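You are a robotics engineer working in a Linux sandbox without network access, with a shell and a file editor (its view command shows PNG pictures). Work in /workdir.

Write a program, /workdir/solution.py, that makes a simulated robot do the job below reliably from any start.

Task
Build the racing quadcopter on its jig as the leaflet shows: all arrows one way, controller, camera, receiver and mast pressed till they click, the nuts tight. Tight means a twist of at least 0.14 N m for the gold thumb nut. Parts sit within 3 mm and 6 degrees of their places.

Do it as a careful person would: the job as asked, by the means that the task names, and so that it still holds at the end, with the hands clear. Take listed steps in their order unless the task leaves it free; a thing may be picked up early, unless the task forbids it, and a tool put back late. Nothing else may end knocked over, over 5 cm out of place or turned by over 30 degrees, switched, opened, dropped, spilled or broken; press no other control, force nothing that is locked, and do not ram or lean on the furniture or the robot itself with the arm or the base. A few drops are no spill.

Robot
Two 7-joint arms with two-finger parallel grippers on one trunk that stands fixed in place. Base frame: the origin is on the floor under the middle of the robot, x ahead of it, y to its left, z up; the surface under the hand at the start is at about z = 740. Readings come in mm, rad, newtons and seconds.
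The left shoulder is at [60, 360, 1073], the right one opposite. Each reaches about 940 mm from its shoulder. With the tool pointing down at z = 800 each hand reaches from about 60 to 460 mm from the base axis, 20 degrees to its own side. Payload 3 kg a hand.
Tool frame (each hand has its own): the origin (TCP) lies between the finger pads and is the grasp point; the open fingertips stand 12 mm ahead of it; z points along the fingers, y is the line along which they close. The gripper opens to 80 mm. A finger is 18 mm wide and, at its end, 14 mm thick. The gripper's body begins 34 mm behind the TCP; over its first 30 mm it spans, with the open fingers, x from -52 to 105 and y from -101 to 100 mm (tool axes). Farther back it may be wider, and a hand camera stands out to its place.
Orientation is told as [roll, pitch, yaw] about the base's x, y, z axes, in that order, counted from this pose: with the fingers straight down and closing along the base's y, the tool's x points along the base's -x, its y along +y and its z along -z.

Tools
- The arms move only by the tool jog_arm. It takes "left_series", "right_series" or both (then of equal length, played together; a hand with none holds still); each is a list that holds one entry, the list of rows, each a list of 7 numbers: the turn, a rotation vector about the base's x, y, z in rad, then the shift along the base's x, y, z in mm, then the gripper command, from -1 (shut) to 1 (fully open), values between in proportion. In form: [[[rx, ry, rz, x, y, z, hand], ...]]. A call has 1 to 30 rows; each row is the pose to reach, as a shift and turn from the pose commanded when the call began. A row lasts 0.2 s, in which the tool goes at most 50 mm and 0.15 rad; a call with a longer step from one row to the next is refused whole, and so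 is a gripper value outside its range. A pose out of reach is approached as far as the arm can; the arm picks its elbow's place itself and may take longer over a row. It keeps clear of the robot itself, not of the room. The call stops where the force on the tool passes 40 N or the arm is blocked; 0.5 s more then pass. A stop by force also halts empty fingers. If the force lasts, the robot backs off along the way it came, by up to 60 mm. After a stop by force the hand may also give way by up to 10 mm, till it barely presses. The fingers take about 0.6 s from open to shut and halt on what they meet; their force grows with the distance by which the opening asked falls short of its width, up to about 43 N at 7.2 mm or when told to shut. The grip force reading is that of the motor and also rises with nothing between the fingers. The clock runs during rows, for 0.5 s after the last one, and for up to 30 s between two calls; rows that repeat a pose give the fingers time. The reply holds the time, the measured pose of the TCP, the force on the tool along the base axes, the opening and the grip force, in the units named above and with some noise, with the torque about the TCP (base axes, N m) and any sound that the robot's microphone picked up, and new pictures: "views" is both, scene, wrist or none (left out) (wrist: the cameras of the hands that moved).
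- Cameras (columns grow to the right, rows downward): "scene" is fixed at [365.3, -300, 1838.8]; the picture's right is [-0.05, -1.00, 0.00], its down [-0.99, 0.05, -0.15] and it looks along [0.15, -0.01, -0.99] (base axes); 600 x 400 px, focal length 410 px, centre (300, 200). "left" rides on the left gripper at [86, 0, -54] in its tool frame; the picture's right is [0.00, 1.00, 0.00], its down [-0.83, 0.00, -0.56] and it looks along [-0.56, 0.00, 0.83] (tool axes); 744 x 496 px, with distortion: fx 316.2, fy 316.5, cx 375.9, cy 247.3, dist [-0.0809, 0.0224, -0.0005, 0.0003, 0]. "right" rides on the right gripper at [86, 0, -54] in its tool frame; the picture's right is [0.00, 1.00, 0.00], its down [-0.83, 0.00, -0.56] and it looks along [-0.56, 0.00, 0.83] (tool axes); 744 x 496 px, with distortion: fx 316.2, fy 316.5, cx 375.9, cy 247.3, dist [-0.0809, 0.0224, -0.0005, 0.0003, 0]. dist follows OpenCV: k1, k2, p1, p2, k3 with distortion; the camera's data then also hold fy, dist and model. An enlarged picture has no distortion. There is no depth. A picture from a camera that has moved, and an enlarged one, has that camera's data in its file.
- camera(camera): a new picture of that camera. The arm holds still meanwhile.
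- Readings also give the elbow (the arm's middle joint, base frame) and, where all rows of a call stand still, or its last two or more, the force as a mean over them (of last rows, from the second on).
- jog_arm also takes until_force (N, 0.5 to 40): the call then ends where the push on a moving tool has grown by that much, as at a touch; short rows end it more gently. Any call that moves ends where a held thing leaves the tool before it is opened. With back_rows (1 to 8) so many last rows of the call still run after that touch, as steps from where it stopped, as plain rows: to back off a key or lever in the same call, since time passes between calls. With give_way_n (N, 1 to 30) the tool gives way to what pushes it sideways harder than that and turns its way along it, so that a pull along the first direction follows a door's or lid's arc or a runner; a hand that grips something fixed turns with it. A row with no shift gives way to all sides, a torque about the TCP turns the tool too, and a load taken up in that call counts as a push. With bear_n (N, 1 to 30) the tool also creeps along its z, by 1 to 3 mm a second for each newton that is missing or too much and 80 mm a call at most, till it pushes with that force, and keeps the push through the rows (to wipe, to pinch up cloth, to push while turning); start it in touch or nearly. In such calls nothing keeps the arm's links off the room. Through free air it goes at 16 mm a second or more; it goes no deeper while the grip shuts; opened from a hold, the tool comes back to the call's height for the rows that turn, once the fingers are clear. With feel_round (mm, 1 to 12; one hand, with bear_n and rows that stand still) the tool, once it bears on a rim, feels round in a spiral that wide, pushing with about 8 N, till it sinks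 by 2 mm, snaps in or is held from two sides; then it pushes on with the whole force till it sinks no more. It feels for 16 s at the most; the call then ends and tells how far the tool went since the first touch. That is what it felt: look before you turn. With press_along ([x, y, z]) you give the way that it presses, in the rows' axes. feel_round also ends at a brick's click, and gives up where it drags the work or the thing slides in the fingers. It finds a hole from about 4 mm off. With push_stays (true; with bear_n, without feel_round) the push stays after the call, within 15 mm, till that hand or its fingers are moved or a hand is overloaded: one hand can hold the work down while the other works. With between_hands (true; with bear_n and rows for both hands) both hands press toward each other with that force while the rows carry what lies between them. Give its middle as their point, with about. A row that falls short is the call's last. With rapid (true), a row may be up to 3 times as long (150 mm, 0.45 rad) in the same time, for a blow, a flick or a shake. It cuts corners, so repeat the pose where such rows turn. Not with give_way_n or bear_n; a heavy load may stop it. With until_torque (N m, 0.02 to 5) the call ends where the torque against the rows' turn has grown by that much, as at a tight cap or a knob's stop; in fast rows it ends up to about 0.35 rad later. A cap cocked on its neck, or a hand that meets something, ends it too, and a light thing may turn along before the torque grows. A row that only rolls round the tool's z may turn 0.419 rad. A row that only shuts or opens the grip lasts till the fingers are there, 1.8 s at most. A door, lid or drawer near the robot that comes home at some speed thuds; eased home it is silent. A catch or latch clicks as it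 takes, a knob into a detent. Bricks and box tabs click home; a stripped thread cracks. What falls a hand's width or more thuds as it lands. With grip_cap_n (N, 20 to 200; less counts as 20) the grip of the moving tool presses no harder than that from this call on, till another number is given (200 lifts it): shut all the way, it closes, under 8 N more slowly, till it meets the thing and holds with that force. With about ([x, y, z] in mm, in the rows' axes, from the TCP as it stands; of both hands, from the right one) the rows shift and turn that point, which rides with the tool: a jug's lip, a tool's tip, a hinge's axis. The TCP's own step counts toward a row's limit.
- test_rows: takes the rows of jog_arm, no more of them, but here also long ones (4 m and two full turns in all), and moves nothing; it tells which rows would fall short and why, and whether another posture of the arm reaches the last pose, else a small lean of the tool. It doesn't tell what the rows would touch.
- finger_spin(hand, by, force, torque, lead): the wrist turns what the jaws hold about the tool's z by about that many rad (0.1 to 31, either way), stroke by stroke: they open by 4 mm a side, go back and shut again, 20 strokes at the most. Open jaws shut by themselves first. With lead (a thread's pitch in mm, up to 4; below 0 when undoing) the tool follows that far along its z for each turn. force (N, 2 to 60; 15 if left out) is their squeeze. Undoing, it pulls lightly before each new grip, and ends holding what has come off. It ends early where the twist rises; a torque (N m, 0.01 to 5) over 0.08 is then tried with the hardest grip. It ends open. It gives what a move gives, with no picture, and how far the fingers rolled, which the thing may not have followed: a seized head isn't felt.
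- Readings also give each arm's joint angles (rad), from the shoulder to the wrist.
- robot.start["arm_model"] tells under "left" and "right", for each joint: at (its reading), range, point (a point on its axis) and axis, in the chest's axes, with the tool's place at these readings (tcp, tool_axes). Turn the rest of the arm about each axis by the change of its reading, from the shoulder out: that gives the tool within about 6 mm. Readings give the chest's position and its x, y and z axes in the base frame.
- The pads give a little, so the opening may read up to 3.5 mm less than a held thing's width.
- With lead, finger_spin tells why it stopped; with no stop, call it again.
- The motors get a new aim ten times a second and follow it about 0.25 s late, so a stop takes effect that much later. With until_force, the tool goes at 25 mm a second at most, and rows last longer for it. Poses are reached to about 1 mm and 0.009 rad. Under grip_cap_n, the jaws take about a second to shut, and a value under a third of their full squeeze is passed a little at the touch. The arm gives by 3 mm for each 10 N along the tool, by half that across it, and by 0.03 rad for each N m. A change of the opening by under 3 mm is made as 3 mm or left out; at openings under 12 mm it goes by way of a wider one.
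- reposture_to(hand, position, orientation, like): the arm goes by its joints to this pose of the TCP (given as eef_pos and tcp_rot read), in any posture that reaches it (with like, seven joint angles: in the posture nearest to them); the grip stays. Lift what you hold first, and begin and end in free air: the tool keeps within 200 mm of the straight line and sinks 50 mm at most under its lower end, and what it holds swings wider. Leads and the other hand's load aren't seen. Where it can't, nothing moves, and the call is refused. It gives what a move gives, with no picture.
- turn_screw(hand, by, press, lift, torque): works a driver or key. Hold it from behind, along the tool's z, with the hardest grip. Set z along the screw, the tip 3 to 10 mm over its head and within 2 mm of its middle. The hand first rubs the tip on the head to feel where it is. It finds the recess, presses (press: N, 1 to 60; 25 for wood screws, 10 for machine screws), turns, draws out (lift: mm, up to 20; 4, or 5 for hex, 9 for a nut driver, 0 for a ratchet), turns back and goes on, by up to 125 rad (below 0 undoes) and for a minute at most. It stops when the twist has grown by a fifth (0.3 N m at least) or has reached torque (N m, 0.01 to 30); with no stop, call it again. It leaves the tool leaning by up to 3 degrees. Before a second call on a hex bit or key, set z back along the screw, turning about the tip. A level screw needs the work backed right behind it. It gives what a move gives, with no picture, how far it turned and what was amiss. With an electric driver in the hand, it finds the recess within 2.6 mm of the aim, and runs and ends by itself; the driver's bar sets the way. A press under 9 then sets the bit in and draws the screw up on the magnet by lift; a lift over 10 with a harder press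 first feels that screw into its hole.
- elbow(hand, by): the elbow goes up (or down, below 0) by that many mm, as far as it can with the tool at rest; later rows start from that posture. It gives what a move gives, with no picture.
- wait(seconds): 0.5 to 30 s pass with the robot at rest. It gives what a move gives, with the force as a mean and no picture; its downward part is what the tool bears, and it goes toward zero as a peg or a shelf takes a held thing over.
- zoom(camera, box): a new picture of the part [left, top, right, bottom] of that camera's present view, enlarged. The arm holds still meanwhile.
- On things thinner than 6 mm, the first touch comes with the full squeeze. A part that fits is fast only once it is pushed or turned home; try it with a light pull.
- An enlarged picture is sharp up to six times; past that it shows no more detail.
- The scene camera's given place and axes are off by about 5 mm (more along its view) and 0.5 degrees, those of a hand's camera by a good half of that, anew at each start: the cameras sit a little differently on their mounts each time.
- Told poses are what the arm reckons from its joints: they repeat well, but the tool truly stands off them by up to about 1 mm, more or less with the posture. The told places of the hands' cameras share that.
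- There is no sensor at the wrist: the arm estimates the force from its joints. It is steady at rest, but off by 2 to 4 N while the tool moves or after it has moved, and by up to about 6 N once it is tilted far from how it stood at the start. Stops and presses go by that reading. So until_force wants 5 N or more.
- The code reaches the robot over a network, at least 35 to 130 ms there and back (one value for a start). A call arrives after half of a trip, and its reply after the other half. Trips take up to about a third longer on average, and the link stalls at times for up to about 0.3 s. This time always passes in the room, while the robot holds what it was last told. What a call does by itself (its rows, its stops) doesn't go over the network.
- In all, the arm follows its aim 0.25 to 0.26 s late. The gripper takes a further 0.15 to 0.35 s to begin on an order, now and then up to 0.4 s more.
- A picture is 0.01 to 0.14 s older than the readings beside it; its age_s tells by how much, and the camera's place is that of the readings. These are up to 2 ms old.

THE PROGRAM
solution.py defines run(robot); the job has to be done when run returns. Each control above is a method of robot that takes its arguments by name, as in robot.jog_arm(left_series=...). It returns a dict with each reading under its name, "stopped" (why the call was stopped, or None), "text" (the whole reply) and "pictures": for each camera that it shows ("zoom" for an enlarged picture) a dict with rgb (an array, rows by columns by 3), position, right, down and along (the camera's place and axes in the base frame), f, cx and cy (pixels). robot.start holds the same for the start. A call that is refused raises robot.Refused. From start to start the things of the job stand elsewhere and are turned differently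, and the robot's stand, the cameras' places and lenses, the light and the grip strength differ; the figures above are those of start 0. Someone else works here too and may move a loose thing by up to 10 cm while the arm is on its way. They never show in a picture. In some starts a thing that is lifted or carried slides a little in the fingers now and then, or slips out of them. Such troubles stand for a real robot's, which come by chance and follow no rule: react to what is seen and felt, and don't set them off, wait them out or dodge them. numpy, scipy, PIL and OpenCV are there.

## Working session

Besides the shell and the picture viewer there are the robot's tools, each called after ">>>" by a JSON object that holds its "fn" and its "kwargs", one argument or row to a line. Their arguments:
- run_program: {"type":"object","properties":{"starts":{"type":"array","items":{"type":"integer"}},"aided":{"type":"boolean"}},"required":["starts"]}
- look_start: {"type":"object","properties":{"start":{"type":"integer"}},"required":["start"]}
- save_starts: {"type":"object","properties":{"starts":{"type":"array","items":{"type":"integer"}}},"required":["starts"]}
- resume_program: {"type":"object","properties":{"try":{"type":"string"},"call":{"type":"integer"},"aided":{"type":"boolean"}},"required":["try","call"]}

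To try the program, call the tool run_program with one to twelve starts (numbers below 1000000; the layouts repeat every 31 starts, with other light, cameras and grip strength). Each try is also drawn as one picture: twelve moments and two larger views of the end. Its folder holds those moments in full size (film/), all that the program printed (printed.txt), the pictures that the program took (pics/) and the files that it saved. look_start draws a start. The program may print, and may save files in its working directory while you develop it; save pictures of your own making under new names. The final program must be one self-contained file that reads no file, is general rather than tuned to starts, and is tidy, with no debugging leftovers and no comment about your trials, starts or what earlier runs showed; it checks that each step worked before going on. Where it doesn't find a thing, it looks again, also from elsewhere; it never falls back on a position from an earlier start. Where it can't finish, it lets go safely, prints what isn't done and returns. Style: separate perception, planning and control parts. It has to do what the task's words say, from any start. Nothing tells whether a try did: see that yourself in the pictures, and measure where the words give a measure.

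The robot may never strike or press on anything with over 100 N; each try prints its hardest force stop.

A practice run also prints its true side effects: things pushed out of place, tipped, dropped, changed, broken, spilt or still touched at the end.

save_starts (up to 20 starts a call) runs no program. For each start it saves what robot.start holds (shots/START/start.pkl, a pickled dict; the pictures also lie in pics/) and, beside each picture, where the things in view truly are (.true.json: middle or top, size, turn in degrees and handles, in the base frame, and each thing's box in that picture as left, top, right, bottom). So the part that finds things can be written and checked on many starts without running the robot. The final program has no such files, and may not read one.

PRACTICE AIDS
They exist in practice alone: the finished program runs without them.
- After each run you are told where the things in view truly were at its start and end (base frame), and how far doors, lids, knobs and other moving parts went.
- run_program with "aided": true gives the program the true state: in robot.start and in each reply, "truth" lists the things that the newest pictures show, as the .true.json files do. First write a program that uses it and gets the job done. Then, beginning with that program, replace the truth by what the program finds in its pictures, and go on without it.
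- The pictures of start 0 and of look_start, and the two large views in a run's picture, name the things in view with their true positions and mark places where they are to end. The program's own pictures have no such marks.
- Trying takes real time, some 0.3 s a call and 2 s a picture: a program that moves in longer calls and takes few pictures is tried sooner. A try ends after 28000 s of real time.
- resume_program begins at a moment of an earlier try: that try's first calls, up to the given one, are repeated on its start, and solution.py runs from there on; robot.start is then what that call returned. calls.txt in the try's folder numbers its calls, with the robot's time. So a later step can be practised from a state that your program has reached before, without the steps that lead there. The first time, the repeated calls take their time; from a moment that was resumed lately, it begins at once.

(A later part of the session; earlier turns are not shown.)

```bash
cd /workdir && for s in 31 32 33 34 35 36 37 38 40 41 42; do echo "== $s"; awk '/inject|dropped bott/{f=1} f' runs/045_start$s/log.txt | grep "found\|take\|not there\|missed\|bumped\|refused\|travel\|SEATED\|dropped" | cut -c1-110 | head -16; done
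```

```text
== 31
 209.7 found bottom plate [ 281. -159.  766.] 0.8 180
 217.1 take bottom plate right relay [0. 0. 2.] 0.39 [ 278.86 -159.6   799.35] 15 10 263
 241.5 found bottom plate [392. -69. 767.] 0.68 95
 254.2 take bottom plate right relay [ 40 -22  40] 4.68 [431.75 -68.89 795.42] -26 -111 474
 284.0 take bottom plate right direct [0. 0. 2.] 0.34 [396.32 -62.83 752.18] 0 69 378
 306.2 SEATED bottom plate
== 32
 183.3 found bottom plate [ 444. -252.  766.] 0.54 95
 193.4 not there bottom plate [ 444. -252.  766.]
 203.9 found bottom plate [ 474. -236.  771.] 0.44 85
 203.9 found bottom plate [ 466. -187.  784.] 0.45 82
 219.0 found bottom plate [680. 304. 789.] 0.47 10
 219.0 found bottom plate [ 478. -232.  768.] 0.48 96
 234.8 found bottom plate [757. 420. 765.] 0.0 0
 234.8 found bottom plate [758. 419. 765.] 0.0 0
 260.5 found bottom plate [ 478. -232.  768.] 0.62 96
 273.2 take bottom plate right relay [40 22 40] 4.68 [ 519.11 -237.57  795.23] -26 104 403
 301.2 take bottom plate right direct [0. 0. 2.] 0.33 [391.11  67.04 751.56] 0 46 466
 325.6 SEATED bottom plate
== 33
 291.6 found bottom plate [ 424. -124.  792.] 0.29 60
 291.6 found bottom plate [ 338. -100.  777.] 0.39 112
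 291.6 found standoff [483. -54. 746.] 0.78 90
 300.4 found bottom plate [349. -53. 790.] 0.79 125
 307.9 take bottom plate right relay [0. 0. 2.] 0.53 [332.89 -67.37 812.78] -15 42 274
 331.7 found bottom plate [378.   1. 790.] 0.83 125
 341.7 take bottom plate right relay [0. 0. 2.] 0.5 [360.49 -11.94 812.28] -15 34 333
 368.0 found bottom plate [441. -38. 769.] 0.74 95
 368.0 found standoff [500. -61. 746.] 0.73 93
 380.9 take bottom plate right relay [ 40 -22  40] 4.68 [481.99 -40.47 794.99] -26 -115 533
 413.5 take bottom plate right direct [0. 0. 2.] 0.35 [392.03 -14.82 751.96] 0 5 407
 435.6 SEATED bottom plate
== 34
 276.5 found bottom plate [411. -98. 772.] 0.74 97
 276.5 found orange arm [ 378. -124.  757.] 0.8 0
 287.2 take bottom plate right relay [ 40 -22  40] 4.68 [ 423.57 -133.25  805.5 ] -26 174 424
 315.4 take bottom plate right direct [0. 0. 2.] 0.34 [381.93 -37.08 751.84] 0 -16 385
 340.5 SEATED bottom plate
== 35
 160.9 found bottom plate [568.  67. 794.] 0.28 10
 160.9 found bottom plate [ 361. -111.  818.] 0.35 91
 179.5 found bottom plate [441. 123. 810.] 0.42 100
 179.5 found bottom plate [ 851. -532.  777.] 0.41 10
 179.5 found nut [697.  64. 751.] 0.29 26
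 179.5 found nut [745.  70. 755.] 0.36 128
 197.8 found bottom plate [727. 362. 788.] 0.39 16
 197.8 found bottom plate [790. 351. 778.] 0.47 20
 197.8 found nut [ 459. -124.  745.] 0.84 0
 208.4 found bottom plate [1051.  -10.  765.] 0.36 0
 208.4 found bottom plate [952.  54. 765.] 0.33 180
 234.6 found bottom plate [852.  70. 818.] 0.43 82
 234.6 found bottom plate [1050.  440.  769.] 0.41 95
 257.4 found bottom plate [678. 281. 775.] 0.36 125
 257.4 found bottom plate [705. 344. 794.] 0.38 25
 266.1 found bottom plate [ 644. -430.  777.] 0.61 159
== 36
 202.7 found bottom plate [ 806. -422.  785.] 0.3 6
 202.7 found bottom plate [ 793. -417.  793.] 0.27 0
 202.7 found power board [ 558. -486.  760.] 0.16 90
 202.7 found power board [ 554. -475.  764.] 0.14 90
 202.7 found controller [596.  23. 753.] 0.33 180
 202.7 found controller [603.  30. 750.] 0.31 180
 245.9 found bottom plate [866.  85. 782.] 0.43 160
 245.9 found bottom plate [ 619. -413.  808.] 0.33 98
 245.9 found power board [ 558. -463.  760.] 0.52 90
 245.9 found power board [ 558. -463.  763.] 0.52 90
 245.9 found controller [ 693. -446.  744.] 0.5 0
 245.9 found controller [ 693. -446.  744.] 0.5 0
 278.9 found bottom plate [ 496. -251.  766.] 0.78 95
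 278.9 found power board [ 578. -479.  744.] 0.81 0
 278.9 found controller [ 693. -446.  744.] 0.65 0
 292.4 take bottom plate right relay [-40 -22  40] 4.89 [ 453.05 -236.44  795.49] -34 -90 385
== 37
 409.3 found bottom plate [385. 123. 766.] 0.81 0
 418.3 take bottom plate right direct [0. 0. 2.] 0.34 [388.02 125.77 752.12] 0 58 511
 441.1 SEATED bottom plate
== 38
 323.1 found bottom plate [ 452. -356.  766.] 0.82 0
 328.1 take bottom plate right direct [0. 0. 2.] 0.34 [ 453.93 -354.3   751.79] 0 33 327
 350.1 SEATED bottom plate
== 40
 339.0 found bottom plate [ 441. -243.  765.] 0.83 0
 339.0 found nut [638.  19. 760.] 0.44 0
 339.0 found nut [629.   9. 768.] 0.44 4
 346.0 found nut [623. -53. 750.] 0.22 0
 346.0 found nut [616. -48. 755.] 0.31 137
 351.4 take bottom plate right direct [0. 0. 2.] 0.35 [ 438.67 -243.4   751.58] 0 3 329
 376.4 SEATED bottom plate
 384.2 found camera [ 799. -454.  749.] 0.34 90
 384.2 found camera [ 796. -452.  752.] 0.45 118
 384.2 found nut [ 787. -442.  751.] 0.54 19
== 41
 147.6 dropped bottom plate [388. 115. 891.]
 160.2 found bottom plate [291. 174. 766.] 0.82 0
 169.2 take bottom plate right direct [0. 0. 2.] 0.36 [293.64 173.17 751.52] 0 -32 507
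 180.1 dropped bottom plate [469. -25. 862.]
 189.4 found bottom plate [390.  83. 765.] 0.87 0
 197.0 take bottom plate right direct [9. 0. 2.] 1.09 [385.32  87.38 751.54] 0 -36 479
 225.2 SEATED bottom plate
== 42
 445.0 dropped bottom plate [372.  17. 766.]
 453.5 found bottom plate [373.  28. 765.] 0.79 0
 462.4 take bottom plate right direct [0. 0. 2.] 0.34 [375.5   26.88 751.67] 0 -33 427
 492.5 found bottom plate [ 407. -130.  766.] 0.76 95
 492.5 found standoff [411.  48. 745.] 0.82 90
 501.9 take bottom plate right relay [ 40 -22  40] 4.68 [ 387.29 -164.62  794.94] -26 129 327
 515.4 refused right [403. 200. 788.] [ 403.  200. 1008.]
 517.8 travel right True [406. 209. 932.] [312. 112. 792.]
 537.1 take bottom plate right direct [0. 0. 2.] 1.85 [445.62 228.1  751.67] 0 -94 626
 569.0 SEATED bottom plate
```

```bash
cd /workdir && sed -n 30,84p src/g_arm.py; cat src/h_route.py
```

```text
    def forward(self, joints):
        """The tool's pose, and each joint's place and axis; also for many postures at once."""
        angles = (joints - self.rest)[..., None, None]
        links = np.eye(4) + np.sin(angles) * self.twists + (1 - np.cos(angles)) * self.squares
        for k in range(1, 7):
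            links[..., k, :, :] = links[..., k - 1, :, :] @ links[..., k, :, :]
        lines = links @ self.lines
        return links[..., 6, :, :] @ self.tool, lines[..., :3, 0], lines[..., :3, 1]

    def track(self, joints, pose):
        """The joints near these that reach the pose with the same swivel, or None."""
        for _ in range(25):
            tool, points, axes = self.forward(joints)
            spin = cv2.Rodrigues(pose[:3, :3] @ tool[:3, :3].T)[0].ravel()
            miss = np.concatenate([(pose[:3, 3] - tool[:3, 3]) / 1000, spin])
            if norm(miss[:3]) < 2e-4 and norm(spin) < 1e-3:
                return joints
            slopes = np.vstack([cross(axes, tool[:3, 3] - points).T / 1000, axes.T]) * [1, 1, 0, 1, 1, 1, 1]
            change = slopes.T @ np.linalg.solve(slopes @ slopes.T + 1e-5 * np.eye(6), miss)
            joints = joints + change * min(1, 0.5 / np.abs(change).max())
        return None

    def stretch(self, pose):
        """How far from the shoulder the wrist is at the least, with the tool in this pose."""
        x, y, z = (self.shoulder - pose[:3, 3]) @ pose[:3, :3]
        return math.hypot(z + self.wrist_behind, math.hypot(x, y) - self.wrist_aside)

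    def posture(self, pose, swivel=0.0):
        """The joints that reach the pose with the elbow up, or None."""
        if self.stretch(pose) > WRIST_REACH:
            return None
        behind = pose[:3, 3] - self.wrist_behind * pose[:3, 2] - self.shoulder
        joints = np.array([np.arctan2(behind[1], behind[0]) * self.sense - 0.8 * swivel, 0.5, swivel, 1.6, 0, 1.04, 0])
        tool, _, axes = self.forward(joints)
        joints[6] = np.arctan2(cross(tool[:3, 1], pose[:3, 1]) @ axes[6], tool[:3, 1] @ pose[:3, 1])
        joints = self.track(joints, pose)
        if joints is not None:
            joints[6] = self.limits[6].mean() + wrap(joints[6] - self.limits[6].mean())
        return joints

    def slack(self, joints):
        """How far (rad) the joints are from the ends of their ranges; below zero also when the arm is too stretched."""
        stretch = norm(self.forward(joints)[1][5] - self.shoulder) - WRIST_REACH
        return min((joints - self.limits[:, 0]).min(), (self.limits[:, 1] - joints).min()) - max(stretch, 0) / 10

    def balls(self, postures):
        """For each posture, the middles of balls that cover the arm from the elbow on; the last three, the hand."""
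        tools, points, axes = self.forward(postures)
        elbow, wrist, flange, beside = points[:, 3], points[:, 5], points[:, 6], 72 * axes[:, 5] * self.sense
        middles = [elbow + 45 * axes[:, 3], elbow - 45 * axes[:, 3], wrist, wrist + beside]
        middles += [flange - height * tools[:, :3, 2] for height in (20, 85, 150)]
        middles += [elbow + share * (wrist - elbow) + aside * beside
                    for share, aside in ((0.2, 0), (0.4, 0.2), (0.6, 0.7), (0.8, 1))]
        hand = placed(tools, np.array([(0, -55, -60), (0, 55, -60), (65, 0, -60)]))
        return np.concatenate([np.stack(middles, 1), hand], 1)
# =====================================================================================
# Planning, part 2: routes through free air
# =====================================================================================

STRIDE, SWING = 46.0, 0.14  # the longest step and turn of one row
SNUG = 2.5  # the sideways margin that will do near the two ends of a route
SWIVELS = (0.0, -0.3, 0.3, -0.65, 0.65)
PARKS = {"left": shift(360, 520, 1000) @ TOOL_DOWN, "right": shift(380, -380, 990) @ TOOL_DOWN}
HAND_CORNERS = np.array([(0, 0, 12), (0, 104, -60), (0, -104, -60), (106, 0, -60), (0, 0, -250)])
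Stop = namedtuple("Stop", "pose joints")


def leg(start, end):
    """Rows that lead straight from one pose to another, and start and end gently."""
    step = step_between(start, end)
    length = max(norm(step[:3]) / STRIDE, norm(step[3:]) / SWING, 0.01)
    strides = np.array([0.45] + [1.0] * max(0, int(np.ceil(length - 0.9))) + [0.45] * int(length > 0.45))
    return [moved(start, share * step) for share in np.cumsum(strides) / strides.sum()]


def subdivided(start, end):
    step = step_between(start, end)
    count = int(max(norm(step[:3]) / 49.5, norm(step[3:]) / 0.148)) + 1
    return [moved(start, step * k / count) for k in range(1, count + 1)]


class Planner:
    """Plans for one arm, while the other one is parked."""

    def __init__(self, world, arm, other):
        self.world, self.arm, self.beside = world, arm, other.balls(other.posture(PARKS[other.side])[None])[0]

    def arm_clear(self, postures, sway=0.0):
        """For each posture, whether the arm keeps off the other arm, walls and things if its elbow sways so far."""
        middles, radii = self.arm.balls(postures), BALL_RADII + sway * BALL_SWAYS
        gaps = norm(middles[:, :, None] - self.beside) - radii[:, None] - BALL_RADII
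        points = (middles[:, :, None] + radii[:, None, None] * BALL)[:, :-3].reshape(len(postures), -1, 3)
        return (gaps.min((1, 2)) > 43 + sway) & (self.world.rise(points, WIDE, self.world.things) < -WIDE)

    def stances(self, *poses):
        """The postures at the first pose from which the arm gets to all the others as well."""
        for swivel in SWIVELS if max(map(self.arm.stretch, poses)) < WRIST_REACH else ():
            postures = []
            for pose in poses:
                joints = self.arm.track(postures[-1], pose) if postures else self.arm.posture(pose, swivel)
                if joints is None or self.arm.slack(joints) < 0.12:
                    break
                postures.append(joints)
            else:
                if self.arm_clear(np.array(postures), 8.0).all():
                    yield postures[0]

    def reaches(self, *poses):
        return next(self.stances(*poses), None) is not None

    def headroom(self, poses, width, load, margin=ROOMY):
        """How far the hand, with its load, has to go up at each pose to pass over everything."""
        poses, things = np.array(poses), self.world.others(load and load.thing)
        points = [finger_points(width)[::3], PALM_POINTS[::2]]
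        points += [apply(load.hold, part_points(load.thing.kind))] if load else []
        points = placed(poses, np.vstack(points))
        rise = self.world.rise(points, margin, things) + margin
        if margin < ROOMY:
            return rise
        clutter = (self.world.clutter_at(points) - points[..., 2]).max(1)
        return np.maximum(rise, np.minimum(clutter, 60 + self.world.level - poses[:, 2, 3]))

    def stops_from(self, pose, joints):
        """This stop and others, above it and on the way to where the hand can turn freely."""
        inward = (self.arm.shoulder - pose[:3, 3])[:2]
        to_hub = inward + [450, -170 * np.sign(self.arm.shoulder[1])]
        stops = [Stop(pose, joints)]
        offsets = [(0, 0), 0.4 * to_hub, to_hub] + [0.16 * inward] * int(norm(inward) > 650)
        for offset, height in list(itertools.product(offsets, (0, 45, 120, 220)))[1:]:
            there = shift(*offset, height) @ pose
            posture = self.arm.track(joints, there) if there[2, 3] < self.world.level + 380 else None
            stops += [Stop(there, posture)] if posture is not None and self.arm.slack(posture) > 0.06 else []
        return stops

    def hazard(self, first, last, ends, width, load):
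        """The price (s) of the risk in going from one stop to another by the joints; infinite if the way is blocked.

        An arm that starts too near to something may still move away from it.
        """
        corners = placed(self.arm.forward(np.linspace(first.joints, last.joints, 9))[0], HAND_CORNERS)
        postures = np.linspace(first.joints, last.joints, 8 + int(norm(np.diff(corners, axis=0)).max(1).sum() / 10))
        poses = self.arm.forward(postures)[0]
        line = np.linspace(first.pose, last.pose, len(poses))[:, :3, 3]
        if norm(poses[:, :3, 3] - line).max() > 150 or poses[:, 2, 3].min() < line[:, 2].min() - 35:
            return np.inf
        arm_clear, hand_clear = self.arm_clear(postures[::-2])[::-1], self.headroom(poses, width, load, SNUG) < -2
        if not (arm_clear[0 if arm_clear[0] else 3:].all() and hand_clear[0 if hand_clear[0] else 3:].all()):
            return np.inf
        corners = placed(poses, HAND_CORNERS[:4])
        from_ends = [norm((corners - apply(end, HAND_CORNERS[:4]))[..., :2]).max(1) for end in ends]
        far = poses[np.min(from_ends, axis=0) > 45]
        if not len(far) or self.headroom(far, width, load).max() < 0:
            return 0.0
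        return 12.0 if self.headroom(far, width, load, WIDE).max() < 0 else np.inf

    def quickest(self, stops, width, load):
        """The quickest safe way from the first of these stops to the last, by any of the others; or None."""
        postures, checked = np.array([stop.joints for stop in stops]), set()
        times = 1.0 + 1.3 * np.abs(postures[:, None] - postures).max(-1)
        cramped = self.headroom([stop.pose for stop in stops], width, load, SNUG) > -2
        times[:, ~self.arm_clear(postures) | cramped] = np.inf
        while True:
            before, path = dijkstra(times, indices=0, return_predecessors=True)[1], [len(stops) - 1]
            while path[0] > 0:
                path.insert(0, before[path[0]])
            if path[0] < 0:
                return None
            step = next((step for step in zip(path, path[1:]) if step not in checked), None)
            if step is None:
                return [stops[index] for index in path[1:]]
            times[step] += self.hazard(stops[step[0]], stops[step[1]], (stops[0].pose, stops[-1].pose), width, load)
            checked.add(step)

    def route(self, start, joints, poses, width, load):
        """The stops on the way to the first of the poses, in a stance that suits them all; or None."""
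        tracked = self.arm.track(joints, start)
        outward = self.stops_from(start, joints if tracked is None or np.abs(tracked - joints).max() > 0.3 else tracked)
        stances = sorted(self.stances(*poses), key=lambda last: 4 * abs(last[2]) + np.abs(last - joints).max())
        ways = (self.quickest(outward + self.stops_from(poses[0], last)[::-1], width, load) for last in stances[:3])
        return next(filter(None, ways), None)

    def viewpoint(self, pose):
        """The pose, a little way back from this one, from which the open hand's camera looks at what it is to take."""
        for back in (pose @ shift(z=-50), raised(pose, 50)):
            rise = self.headroom([back], FULLY_OPEN, None, WIDE)[0] + 4
            if rise < 45:
                return raised(back, max(0, rise))
        return None

    def hover(self, pose, width, load, least=10.0):
        """The pose straight above this one from which the hand can set off."""
        for height in np.arange(least, 130, 8):
            if self.headroom([raised(pose, height)], width, load, SNUG + 0.5)[0] < -3:
                return raised(pose, height)
        return raised(pose, 130)
```

```bash
cd /workdir && export OMP_NUM_THREADS=1; for s in 32 35 36; do echo "== $s"; awk '/inject/{f=1} f' runs/045_start$s/log.txt | grep -v "held" | cut -c1-120 | tr '\n' '|' | sed 's/ *view/ v/g; s/bottom plate/BP/g' | cut -c1-1800; echo; done
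```

```text
== 32
 169.3 inject BP [367. 125. 870.] 107| 169.3 find again BP [375. 105. 739.]| v 23| v 24| v 25| 183.3 stock gone [] missing ['BP']| 183.3 found BP [ 444. -252.  766.] 0.54 95| v 26| 193.4   close BP 0.33 0.32 95.4| 193.4 inspect BP 0.32 [-1.    1.4   0.01 -0.   -0.   -0.05]| 193.4 not there BP [ 444. -252.  766.]| 193.4 find again BP [ 444. -252.  766.]| v 27| v 28| v 29| 203.9 stock gone [] missing ['BP']| 203.9 found BP [ 474. -236.  771.] 0.44 85| 203.9 found BP [ 466. -187.  784.] 0.45 82| v 30| v 31| 219.0 stock gone [] missing ['BP']| 219.0 found BP [680. 304. 789.] 0.47 10| 219.0 found BP [ 478. -232.  768.] 0.48 96| v 32| v 33| 234.8 stock gone [] missing ['BP']| 234.8 found BP [757. 420. 765.] 0.0 0| 234.8 found BP [758. 419. 765.] 0.0 0| v 34| v 35| v 36| v 37| v 38| v 39| v 40| 260.5 stock gone [] missing ['BP']| 260.5 found BP [ 478. -232.  768.] 0.62 96| v 41| 271.4   close BP 0.86 0.51 95.8| 271.4 inspect BP 0.76 [ 0.71  0.45 -0.19 -0.2   0.27 -0.25]| 271.4   close deck plate 0.47 0.47 0.4| 273.2 take BP right relay [40 22 40] 4.68 [ 519.11 -237.57  795.23] -26 104 403| 278.6 gripped 3.6 5| v 42| v 43| 287.3 set down BP [387.74  68.43 739.25] 67 134| v 44| 299.7   close BP 0.88 0.82 0.3| 299.7 inspect BP 0.82 [ 3.37 -1.39  0.16 -0.   -0.01  2.06]| 301.2 take BP right direct [0. 0. 2.] 0.33 [391.11  67.04 751.56] 0 46 466| 307.3 gripped 57.4 58| v 45| v 46| 316.2   build 0.92 [0.62 0.97 0.8  0.18 0.03 0.04]| 322.4   down [ 0.05  0.11  0.3  -0.09 -0.2   0.12] [-0.2 -3.3  1.1]| v 47| 325.6   build 0.91 [ 0.52  1.48  0.88  0.13  0.01 -0.06]| 325.6   seated? BP 0.86 [-0.07 -0.38  0.03  0.11  0.01  0.21]| 325.6 SEATED BP|

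== 35
 152.5 inject BP [435. -78. 855.] 97| 152.5 find again BP [379. -91. 739.]| v 22| v 23| v 24| 160.9 stock gone [] missing ['BP']| 160.9 found BP [568.  67. 794.] 0.28 10| 160.9 found BP [ 361. -111.  818.] 0.35 91| v 25| v 26| 179.5 stock gone ['nut'] missing ['BP', 'nut']| 179.5 found BP [441. 123. 810.] 0.42 100| 179.5 found BP [ 851. -532.  777.] 0.41 10| 179.5 found nut [697.  64. 751.] 0.29 26| 179.5 found nut [745.  70. 755.] 0.36 128| v 27| v 28| 197.8 stock gone [] missing ['BP', 'nut']| 197.8 found BP [727. 362. 788.] 0.39 16| 197.8 found BP [790. 351. 778.] 0.47 20| 197.8 found nut [ 459. -124.  745.] 0.84 0| v 29| v 30| 208.4 stock gone [] missing ['BP']| 208.4 found BP [1051.  -10.  765.] 0.36 0| 208.4 found BP [952.  54. 765.] 0.33 180| v 31| v 32| v 33| v 34| v 35| v 36| v 37| 234.6 stock gone [] missing ['BP']| 234.6 found BP [852.  70. 818.] 0.43 82| 234.6 found BP [1050.  440.  769.] 0.41 95| v 38| v 39| 257.4 stock gone [] missing ['BP']| 257.4 found BP [678. 281. 775.] 0.36 125| 257.4 found BP [705. 344. 794.] 0.38 25| 257.4 stock gone [] missing ['BP']| v 40| 266.1 stock gone [] missing ['BP']| 266.1 found BP [ 644. -430.  777.] 0.61 159| v 41| 273.6   close BP 0.36 0.24 159.7| 273.6 inspect BP 0.32 [-3.75  4.42 -0.54 -0.35 -0.03  1.42]| 273.6 not there BP [ 644. -430.  777.]| 273.6 find again BP [ 644. -430.  777.]| v 42| v 43| v 44| 284.1 stock gone [] missing ['BP']| 284.1 found BP [ 624. -478.  768.] 0.5 95| 284.1 found BP [ 625. -478.  765.] 0.49 95| v 45| v 46| 299.1 stock gone [] missing ['BP']| 299.1 found BP [ 625. -478.  766.] 0.64 95| v 47| 305.4   close BP 0.79 0.79 95.4| 305.4 inspect BP 0.79 [ 0.14 -0.39  0.    0.02 -0.04  0.08]| 306.6 take BP right relay [ 40 -22  40] 4.39 [ 584.11 -479.76  793.52] -15 -111 466| 311.6 gripped 3.9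 5| v 

== 36
 194.8 inject BP [ 533. -365.  863.] 103| 194.8 find again BP [ 500. -410.  739.]| v 25| v 26| v 27| 202.7 stock gone ['power board', 'controller'] missing ['BP', 'power board', 'controller']| 202.7 found BP [ 806. -422.  785.] 0.3 6| 202.7 found BP [ 793. -417.  793.] 0.27 0| 202.7 found power board [ 558. -486.  760.] 0.16 90| 202.7 found power board [ 554. -475.  764.] 0.14 90| 202.7 found controller [596.  23. 753.] 0.33 180| 202.7 found controller [603.  30. 750.] 0.31 180| v 28| v 29| v 30| v 31| v 32| v 33| v 34| 245.9 stock gone [] missing ['BP', 'power board', 'controller']| 245.9 found BP [866.  85. 782.] 0.43 160| 245.9 found BP [ 619. -413.  808.] 0.33 98| 245.9 found power board [ 558. -463.  760.] 0.52 90| 245.9 found power board [ 558. -463.  763.] 0.52 90| 245.9 found controller [ 693. -446.  744.] 0.5 0| 245.9 found controller [ 693. -446.  744.] 0.5 0| 245.9 stock gone [] missing ['BP', 'power board', 'controller']| v 35| v 36| 278.9 stock gone [] missing ['BP', 'power board', 'controller']| 278.9 found BP [ 496. -251.  766.] 0.78 95| 278.9 found power board [ 578. -479.  744.] 0.81 0| 278.9 found controller [ 693. -446.  744.] 0.65 0| v 37| 290.9   close BP 0.83 0.8 95.5| 290.9 inspect BP 0.8 [ 0.14 -1.04  0.22 -0.03 -0.04  0.29]| 292.4 take BP right relay [-40 -22  40] 4.89 [ 453.05 -236.44  795.49] -34 -90 385| 297.4 gripped 3.5 5| v 38| v 39| 307.5 set down BP [ 457.22 -213.49  739.45] 62 120| v 40| 319.3   close BP 0.87 0.84 0.2| 319.3 inspect BP 0.84 [-0.7  -0.76  0.14 -0.    0.    0.43]| 320.7 take BP right direct [0. 0. 2.] 0.33 [ 456.52 -214.25  751.75] 0 30 353| 326.9 gripped 57.3 58| v 41| v 42| 334.5   build 0.92 [-0.39 -0.16  0.34  0.    0.05 -0.14]| 339.7   down [ 0.11  0.05 -0.37 -0.05 -0.02  0.23] [-1.1 -2.4  6.6]| v 43| 342.8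   build 0
```

```bash
cd /workdir && ls src bak | head -60 && wc -l src/*.py && cat solution.py | head
```

```text
bak:
dev_loader.py
g_plan_ctx6.py
j_job_ctx6.py
resume_loader.py
solution_031.py
solution_034.py
solution_040.py
src_033
src_034
src_040
src_ctx10_start
src_ctx11_start
src_ctx12_start
src_ctx13_start
src_ctx14_start
src_ctx4
src_ctx5_start
src_ctx6_start
src_ctx7_start
src_ctx8_start
src_ctx9_start
src_prewrap

src:
a_geometry.py
b_models.py
c_world.py
d_vision.py
e_detect.py
f_sense.py
g_arm.py
h_route.py
i_grasp.py
j_tactics.py
k_hand.py
l_rig.py
m_job.py
   280 src/a_geometry.py
   210 src/b_models.py
   162 src/c_world.py
   238 src/d_vision.py
   441 src/e_detect.py
   239 src/f_sense.py
    84 src/g_arm.py
   140 src/h_route.py
   266 src/i_grasp.py
   183 src/j_tactics.py
   136 src/k_hand.py
   254 src/l_rig.py
   369 src/m_job.py
  3002 total
exec(open('/workdir/dev.py').read())
LIMIT=1; inject3([0])
```

```bash
cd /workdir && cat src/i_*.py
```

```text
# =====================================================================================
# Planning, part 3: grasps, ways to let go, and strokes that draw a far part nearer
# =====================================================================================

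Grasp = namedtuple("Grasp", "pose opening pinch firm roomy cost")
Release = namedtuple("Release", "turns cost pose rest")
Stroke = namedtuple("Stroke", "start pull cost")
LEANS = np.array([0, 15, -15, 28, -26, -34, 40, 49, 55]) * DEG  # about the closing line; above zero the camera goes up
LEAN_AT_RELEASE = {"standoff": 9 * DEG, "mast": 9 * DEG, "nut": 15 * DEG, "camera": 20 * DEG, "receiver": 20 * DEG,
                   "controller": 30 * DEG, "power board": 30 * DEG}
HOES = ("orange arm", "white arm")
TOPPLES_AT = {"orange arm": 0.42, "white arm": 0.42, "bottom plate": 0.72}  # the roll at which it falls on its side
STROKE_TURNS, STROKE_SLOPES = range(-45, 46, 5), np.array([38, 32, 26, 21, 17]) * DEG
EASY_STRETCH = 688.0


def strain(stretch):
    return max(0.0, stretch - EASY_STRETCH) / 10


def tool_frame(across, ahead):
    pose = np.eye(4)
    ahead = unit(ahead - (ahead @ across) * across)
    pose[:3, :3] = np.c_[cross(across, ahead), across, ahead]
    return pose


def pinch_poses(pose, pinch):
    """Each way to set the fingers at this pinch of a part: the tool's pose, its lean, whether it is square on, and
    the slope of the line between the two faces."""
    point, upright = apply(pose, pinch.point), pose[2, 2] > 0.85
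    lines = np.outer((1, -1), unit(np.array(pinch.axis, float))) if pinch.axis else at_height(circle(0, 0, 1, 24), 0)
    for across in lines @ pose[:3, :3].T:
        if abs(across[2]) > (0.45 if pinch.axis or upright else 0.14):
            continue
        if upright:
            yield shift(*point) @ tool_frame(across, -pose[:3, 2]) @ shift(z=pinch.sink - 12), 0.0, True, across[2]
        for closing in [unit(across * [1, 1, 0])] * int(abs(across[2]) < 0.27) + [across] * int(abs(across[2]) > 0.14):
            for lean in LEANS[int(pose[2, 2] > 0.9995):]:
                inset = shift(4.5 * np.clip(lean / 0.5, -1, 1), 0, pinch.sink * (1 - 0.3 * abs(lean)) - 12)
                yield shift(*point) @ tool_frame(closing, -UP) @ turn(y=lean) @ inset, lean, False, across[2]


def skew_pinches(thing):
    """Pinches along level lines: across a motor arm's bar, or any way through a small part that isn't round from above.

    A finger is kept from between the receiver's antennas, where it would stick.
    """
    if "plate" in thing.kind or thing.kind in ROUND and abs(thing.pose[2, 2]) > 0.7:
        return []
    middles = [np.r_[thing.shape.solids[0].middle[:2], thing.shape.middle[2]]]
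    lines, pinches = at_height(circle(0, 0, 1, 24)[:12], 0), []
    if thing.kind in HOES:
        middles, lines = np.array([(x, 0, 4) for x in range(0, 105, 8)]), [unit(cross(UP, thing.pose[:3, 0]))]
    for middle, line in itertools.product(middles, lines):
        along, aside = np.array([line, cross(UP, line)]) @ thing.pose[:3, :3]
        points = part_points(thing.kind) - middle
        extent = points[np.abs(points @ aside) < 11] @ along
        point = middle + along * (extent.max() + extent.min()) / 2
        cost = 2.5 + (thing.kind in HOES) * abs(middle[0] - 48) / 25
        if thing.kind != "receiver" or abs(along[0]) < 0.6:
            pinches.append(Pinch(tuple(point), tuple(along), np.ptp(extent), 5, 0.8, cost, True))
    return pinches


def grasps(world, thing, things, pinches):
    """The grasps at these pinches of a part at which the hand touches none of these things, cheapest first."""
    found, spare = [], 0 if "plate" in thing.kind else 1
    for pinch in pinches:
        options = list(pinch_poses(thing.pose, pinch))
        if not options:
            continue
        poses = np.array([option[0] for option in options])
        slants = np.array([option[3] for option in options]) - poses[:, 2, 1]
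        limit = (apply(thing.pose, pinch.point)[2] - placed(poses, PAD[PAD[:, 1] == 0])[..., 2].min(1)
                 - np.abs(slants) * pinch.width / 2 - pinch.least + 1e-6)
        misses = world.misses_at(thing, pinch)
        shut = np.max([finger_rise(world, poses, width, things) + spare for width in [pinch.width] + [0] * pinch.skew]
                      + [palm_rise(world, poses, things + [thing])], axis=0)
        todo = np.flatnonzero(shut < limit)
        for play, price in ((13, 0.0), (7.5, 0.5)):
            opening = min(pinch.width + play, FULLY_OPEN)
            if not len(todo):
                break
            rise = np.maximum(shut[todo], finger_rise(world, poses[todo], opening, things + [thing]) + spare).clip(0)
            fits = rise < limit[todo]
            chosen, rise, todo = todo[fits], rise[fits], todo[~fits]
            if not len(chosen):
                continue
            final = poses[chosen].copy()
            final[:, 2, 3] += rise
            palm = placed(final, PALM_POINTS[::3])
            roomy = palm_rise(world, final, things, ROOMY) < 0
            price = price + 0.5 * (finger_rise(world, final, opening, things, WIDE) > 1) + 0.5 * ~roomy
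            price = price + 1.5 * ((world.clutter_at(palm) > palm[..., 2]).sum(1) > 2)
            for pose, index, room, extra in zip(final, chosen, roomy, price + rise / 8 + 1.5 * misses):
                _, lean, square, _ = options[index]
                firm = square and pinch.cost < 1 and misses < 2
                found.append(Grasp(pose, opening, pinch, firm, room, pinch.cost + abs(lean) * 1.5 + extra))
    return sorted(found, key=lambda grasp: grasp.cost)


def load_of(thing, tool, pinch):
    """The load as the fingers leave it when they shut at that pinch: square between their pads."""
    hold = inverse(tool) @ thing.pose
    point = apply(hold, pinch.point)
    if pinch.axis:
        line = hold[:3, :3] @ unit(np.array(pinch.axis, float))
        spin = cross(line * np.sign(line[1]), ACROSS) * ([0, 0, 1] if "plate" in thing.kind else 1)
    else:
        spin = cross(hold[:3, 2], hold[:3, 2] * [1, 0, 1])
    hold = shift(*point * [1, 0, 1]) @ turn(*spin) @ shift(*-point) @ hold
    if thing.kind == "standoff" and hold[2, 2] > 0:  # its two ends are alike
        hold = hold @ shift(z=30) @ turn(x=np.pi)
    return Load(thing, hold, pinch)


def seat_options(world, seat, load):
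    """The ways to bring a part to its seat, as (cost, tool pose, opening at which to let go), cheapest first."""
    spins = np.linspace(0, 2 * np.pi, 24, endpoint=False) if seat.kind in ROUND else [0]
    poses = np.array([world.jig.pose @ seat.pose @ turn(z=spin) @ inverse(load.hold) for spin in spins])
    things, width = world.fixed() + world.to_come(seat), load.pinch.width
    shut, options = hand_rise(world, poses, width, things), {}
    for play, price in ((5, 1.0), (8, 0.4), (13, 0.0)):
        opening = min(width + play, FULLY_OPEN)
        rise = np.maximum(shut, finger_rise(world, poses, opening, things))
        price = price + 0.5 * (finger_rise(world, poses, opening, things, WIDE) > 0.5)
        options.update({k: (price[k], poses[k], opening) for k in np.flatnonzero(rise < 0.6)})
    return sorted(options.values(), key=lambda option: option[0])


@functools.cache
def turns_to_upright(kind):
    """For each rest of a part, how many times it has to be set down anew until it stands upright."""
    ups = [rest[2, :3] for rest in rests(kind)]
    lines = [unit(np.array(pinch.axis or ALONG, float)) for pinch in PINCHES[kind]]
    counts = [0] + [4] * (len(ups) - 1)
    for _, (a, b) in itertools.product(range(3), itertools.permutations(range(len(ups)), 2)):
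        if ups[a] @ ups[b] > -0.3 and any(abs(line @ ups[a]) < 0.3 and abs(line @ ups[b]) < 0.3 for line in lines):
            counts[a] = min(counts[a], counts[b] + 1)
    return counts


def to_topple(load):
    """Whether the load lies upside down, and can be brought onto its side only by letting it fall over."""
    kind = load.thing.kind
    return kind in TOPPLES_AT and load.thing.pose[2, 2] < -0.5 and (load.pinch.skew or kind not in HOES)


def opening_for(load):
    return min(load.pinch.width + 9 + 15 * to_topple(load), FULLY_OPEN)


def releases(level, load):
    """The ways to set the load down at the origin of a bare table, best first.

    A skew load keeps its side down. Failing that it is put down aslant, like a propped plate, to settle by itself.
    """
    kind, shape, found, lay = load.thing.kind, load.thing.shape, [], rest_of(load.thing.kind, load.thing.pose)
    attitudes = [(rest, 0, 0) for number, rest in enumerate(rests(kind)) if number == lay or not load.pinch.skew]
    attitudes += [(grounded(shape, load.thing.pose), 0, 4)] * (load.pinch.skew or kind in PROPPED)
    if to_topple(load):
        attitudes = [(grounded(shape, load.thing.pose @ turn(x=TOPPLES_AT[kind] * way)), way, 0) for way in (1, -1)]
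    hand = np.vstack([finger_points(opening_for(load))[::2], PALM_POINTS[::3]])
    margins = np.where(hand[:, 2] < -33, 3.0, 0.2)
    for rest, roll, price in attitudes:
        if kind in ROUND and rest_of(kind, rest):
            down = inverse(load.hold)[:2, 2]
            rest = rest @ turn(z=np.arctan2(-rest[2, 1], -rest[2, 0]) - np.arctan2(down[1], down[0]))
        tool = rest @ inverse(load.hold)
        if abs(tool[2, 1]) > 0.45 and not roll:
            continue
        for lean in np.arange(0, LEAN_AT_RELEASE.get(kind, 6 * DEG) + 1e-6, 3 * DEG):
            pose = turn(*tool[:3, 1] * lean * np.sign(cross(tool[:3, 2], -UP) @ tool[:3, 1])) @ rest
            pose = raised(pose, -lowest(shape, pose))
            drop = max(0.0, (margins - apply(pose @ inverse(load.hold), hand)[:, 2]).max())
            if drop < (2.5 if shape.radius < 50 else 7) and (pose @ inverse(load.hold))[2, 2] < -0.35:
                end = laid_flat(kind, rest @ turn(x=roll), level, 1e4 * UP)
                found.append(Release(turns_to_upright(kind)[rest_of(kind, end)], price + 4 * lean + drop / 3,
                                     raised(pose, level + drop), end))
                break
    return sorted(found, key=lambda release: release[:2])


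def free_spots(world, thing, shoulders, avoid):
    """Places on the bare table, within easy reach from these shoulders, that have room for a part; best first."""
    jig, pitch = world.jig.middle, 5.0
    places = np.stack(np.mgrid[jig[0] - 340:jig[0] + 150:pitch, jig[1] - 420:jig[1] + 520:pitch], -1)
    taken = world.heights(places, WIDE, world.others(thing)) > world.level + 1
    taken |= world.clutter_at(places) > world.level + 1
    taken |= (np.abs(places - jig[:2]) < np.abs(world.jig.high - jig)[:2] + 15).all(-1)
    room = distance_transform_edt(np.pad(~taken, 1))[1:-1, 1:-1] * pitch
    reach = np.array([norm(places - shoulder[:2]) for shoulder in shoulders])
    cost = (-np.minimum(room - 0.8 * thing.shape.radius, 40) / 12
            + np.maximum(reach.max(0) - 660, 0) / 30 + np.maximum(420 - reach.min(0), 0) / 30
            + norm(places - thing.middle[:2]) / 600 + norm(places - jig[:2]) / 400)
    for out, distance in world.walls:
        cost += np.maximum(130 - distance + places @ out[:2], 0) / 30
    for other in avoid:
        cost += np.maximum(150 + thing.shape.radius / 2 - norm(places - other.middle[:2]), 0) / 15
    cost[(room < min(thing.shape.radius, 34) + 4) | (reach.max(0) > 780)] = np.inf
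    spots = []
    while len(spots) < 16 and np.isfinite(cost.min()):
        spots.append(places[np.unravel_index(cost.argmin(), cost.shape)])
        cost[norm(places - spots[-1]) < 35] = np.inf
    return spots


def is_hoe(load):
    """Whether a motor arm is held by its motor so that its bar slopes away from the hand."""
    bar = -load.hold[:3, 0]
    return load.thing.kind in HOES and bar[2] > 0.4 and abs(bar[1]) < 0.55 and inverse(load.hold)[0, 3] > 80


@functools.cache
def hoe_loads():
    """The best ways of holding a motor arm to draw things with."""
    hoe = Thing(HOES[0], np.eye(4), 0.0)
    poses = [pose for pose, lean, _, _ in pinch_poses(hoe.pose, MOTOR_PINCH) if round(lean / DEG) in (-34, 49, 55)]
    return list(filter(is_hoe, (load_of(hoe, pose, MOTOR_PINCH) for pose in poses)))


def hoe_poses(target, bearing):
    """Poses of a motor arm whose end dips behind a part, for a pull about that way: (cost, pose, turn from there)."""
    points, tip = apply(target.pose, part_points(target.kind)), SHAPES[HOES[0]].corners[:, 0].min()
    aims = [apply(target.pose, pinch.point) for pinch in PINCHES[target.kind] if pinch.cost < 1]
    offsets = (0, 9, -9) if 25 < target.shape.radius < 50 else (0,)
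    for aim, aside, offset in itertools.product(aims[:3 if target.shape.radius > 50 else 1], STROKE_TURNS, offsets):
        frame = flat(*aim[:2], target.low[2], bearing + aside * DEG) @ shift(y=offset)
        band = apply(inverse(frame), points)
        band = band[np.abs(band[:, 1]) < 9]
        top = band[:, 2].max()
        heights = {max(top - dip, min(2.5, top / 2)) for dip in (4, 9, 50)}
        for slope, height in itertools.product(STROKE_SLOPES, heights):
            behind = (band[:, 0] - np.maximum(band[:, 2] + 2 - height, 0) / np.tan(slope)).min() - 2.5
            cost = abs(aside) / 40 + abs(offset) / 18 - 3 * slope + 8 / max(top - height, 3)
            yield cost, frame @ shift(behind, 0, height) @ turn(y=-slope) @ shift(-tip), aside


def strokes(world, load, target, arm, things):
    """The ways to lower the bar's end behind a far part and to draw that toward the arm's shoulder, cheapest first."""
    bearing, points = np.arctan2(*(arm.shoulder - target.middle)[1::-1]), apply(target.pose, part_points(target.kind))
    bar, distances, pulls, options = apply(load.hold, part_points(load.thing.kind)), np.arange(8, 121, 8), {}, []
    for aside in STROKE_TURNS:
        way = turn(z=bearing + aside * DEG)[:3, 0]
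        track = points[:, :2] + distances[:, None, None] * way[:2]
        free = world.heights(track, WIDE, things).max(1) < target.low[2] + 2
        pulls[aside] = way * (distances[np.cumprod(free) > 0].max(initial=6) - 6)
    for cost, pose, aside in hoe_poses(target, bearing):
        start = pose @ inverse(load.hold)
        stretch = arm.stretch(start)
        for veer in {0, np.clip(aside, -20, 20)} if stretch < WRIST_REACH else ():
            pull = pulls[aside - veer]
            if norm(pull) > 35:
                options.append(Stroke(start, pull, cost + strain(stretch) + abs(veer) / 30 - norm(pull) / 40))

    def clear(tools):
        return ((hand_rise(world, tools, load.pinch.width, things, WIDE) < -2)
                & (world.rise(placed(tools, bar), WIDE, things) < -1))

    options.sort(key=lambda stroke: stroke.cost)
    for batch in (options[first:first + 40] for first in range(0, len(options), 40)):
        for start, pull, cost in itertools.compress(batch, clear(np.array([stroke.start for stroke in batch]))):
            pull = pull * np.cumprod(clear(np.array([shift(*pull * k / 11) @ start for k in range(1, 12)]))).sum() / 11
            if norm(pull) > 35 and hand_rise(world, start[None], load.pinch.width, [target], WIDE)[0] < -2:
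                yield Stroke(start, pull, cost)
```

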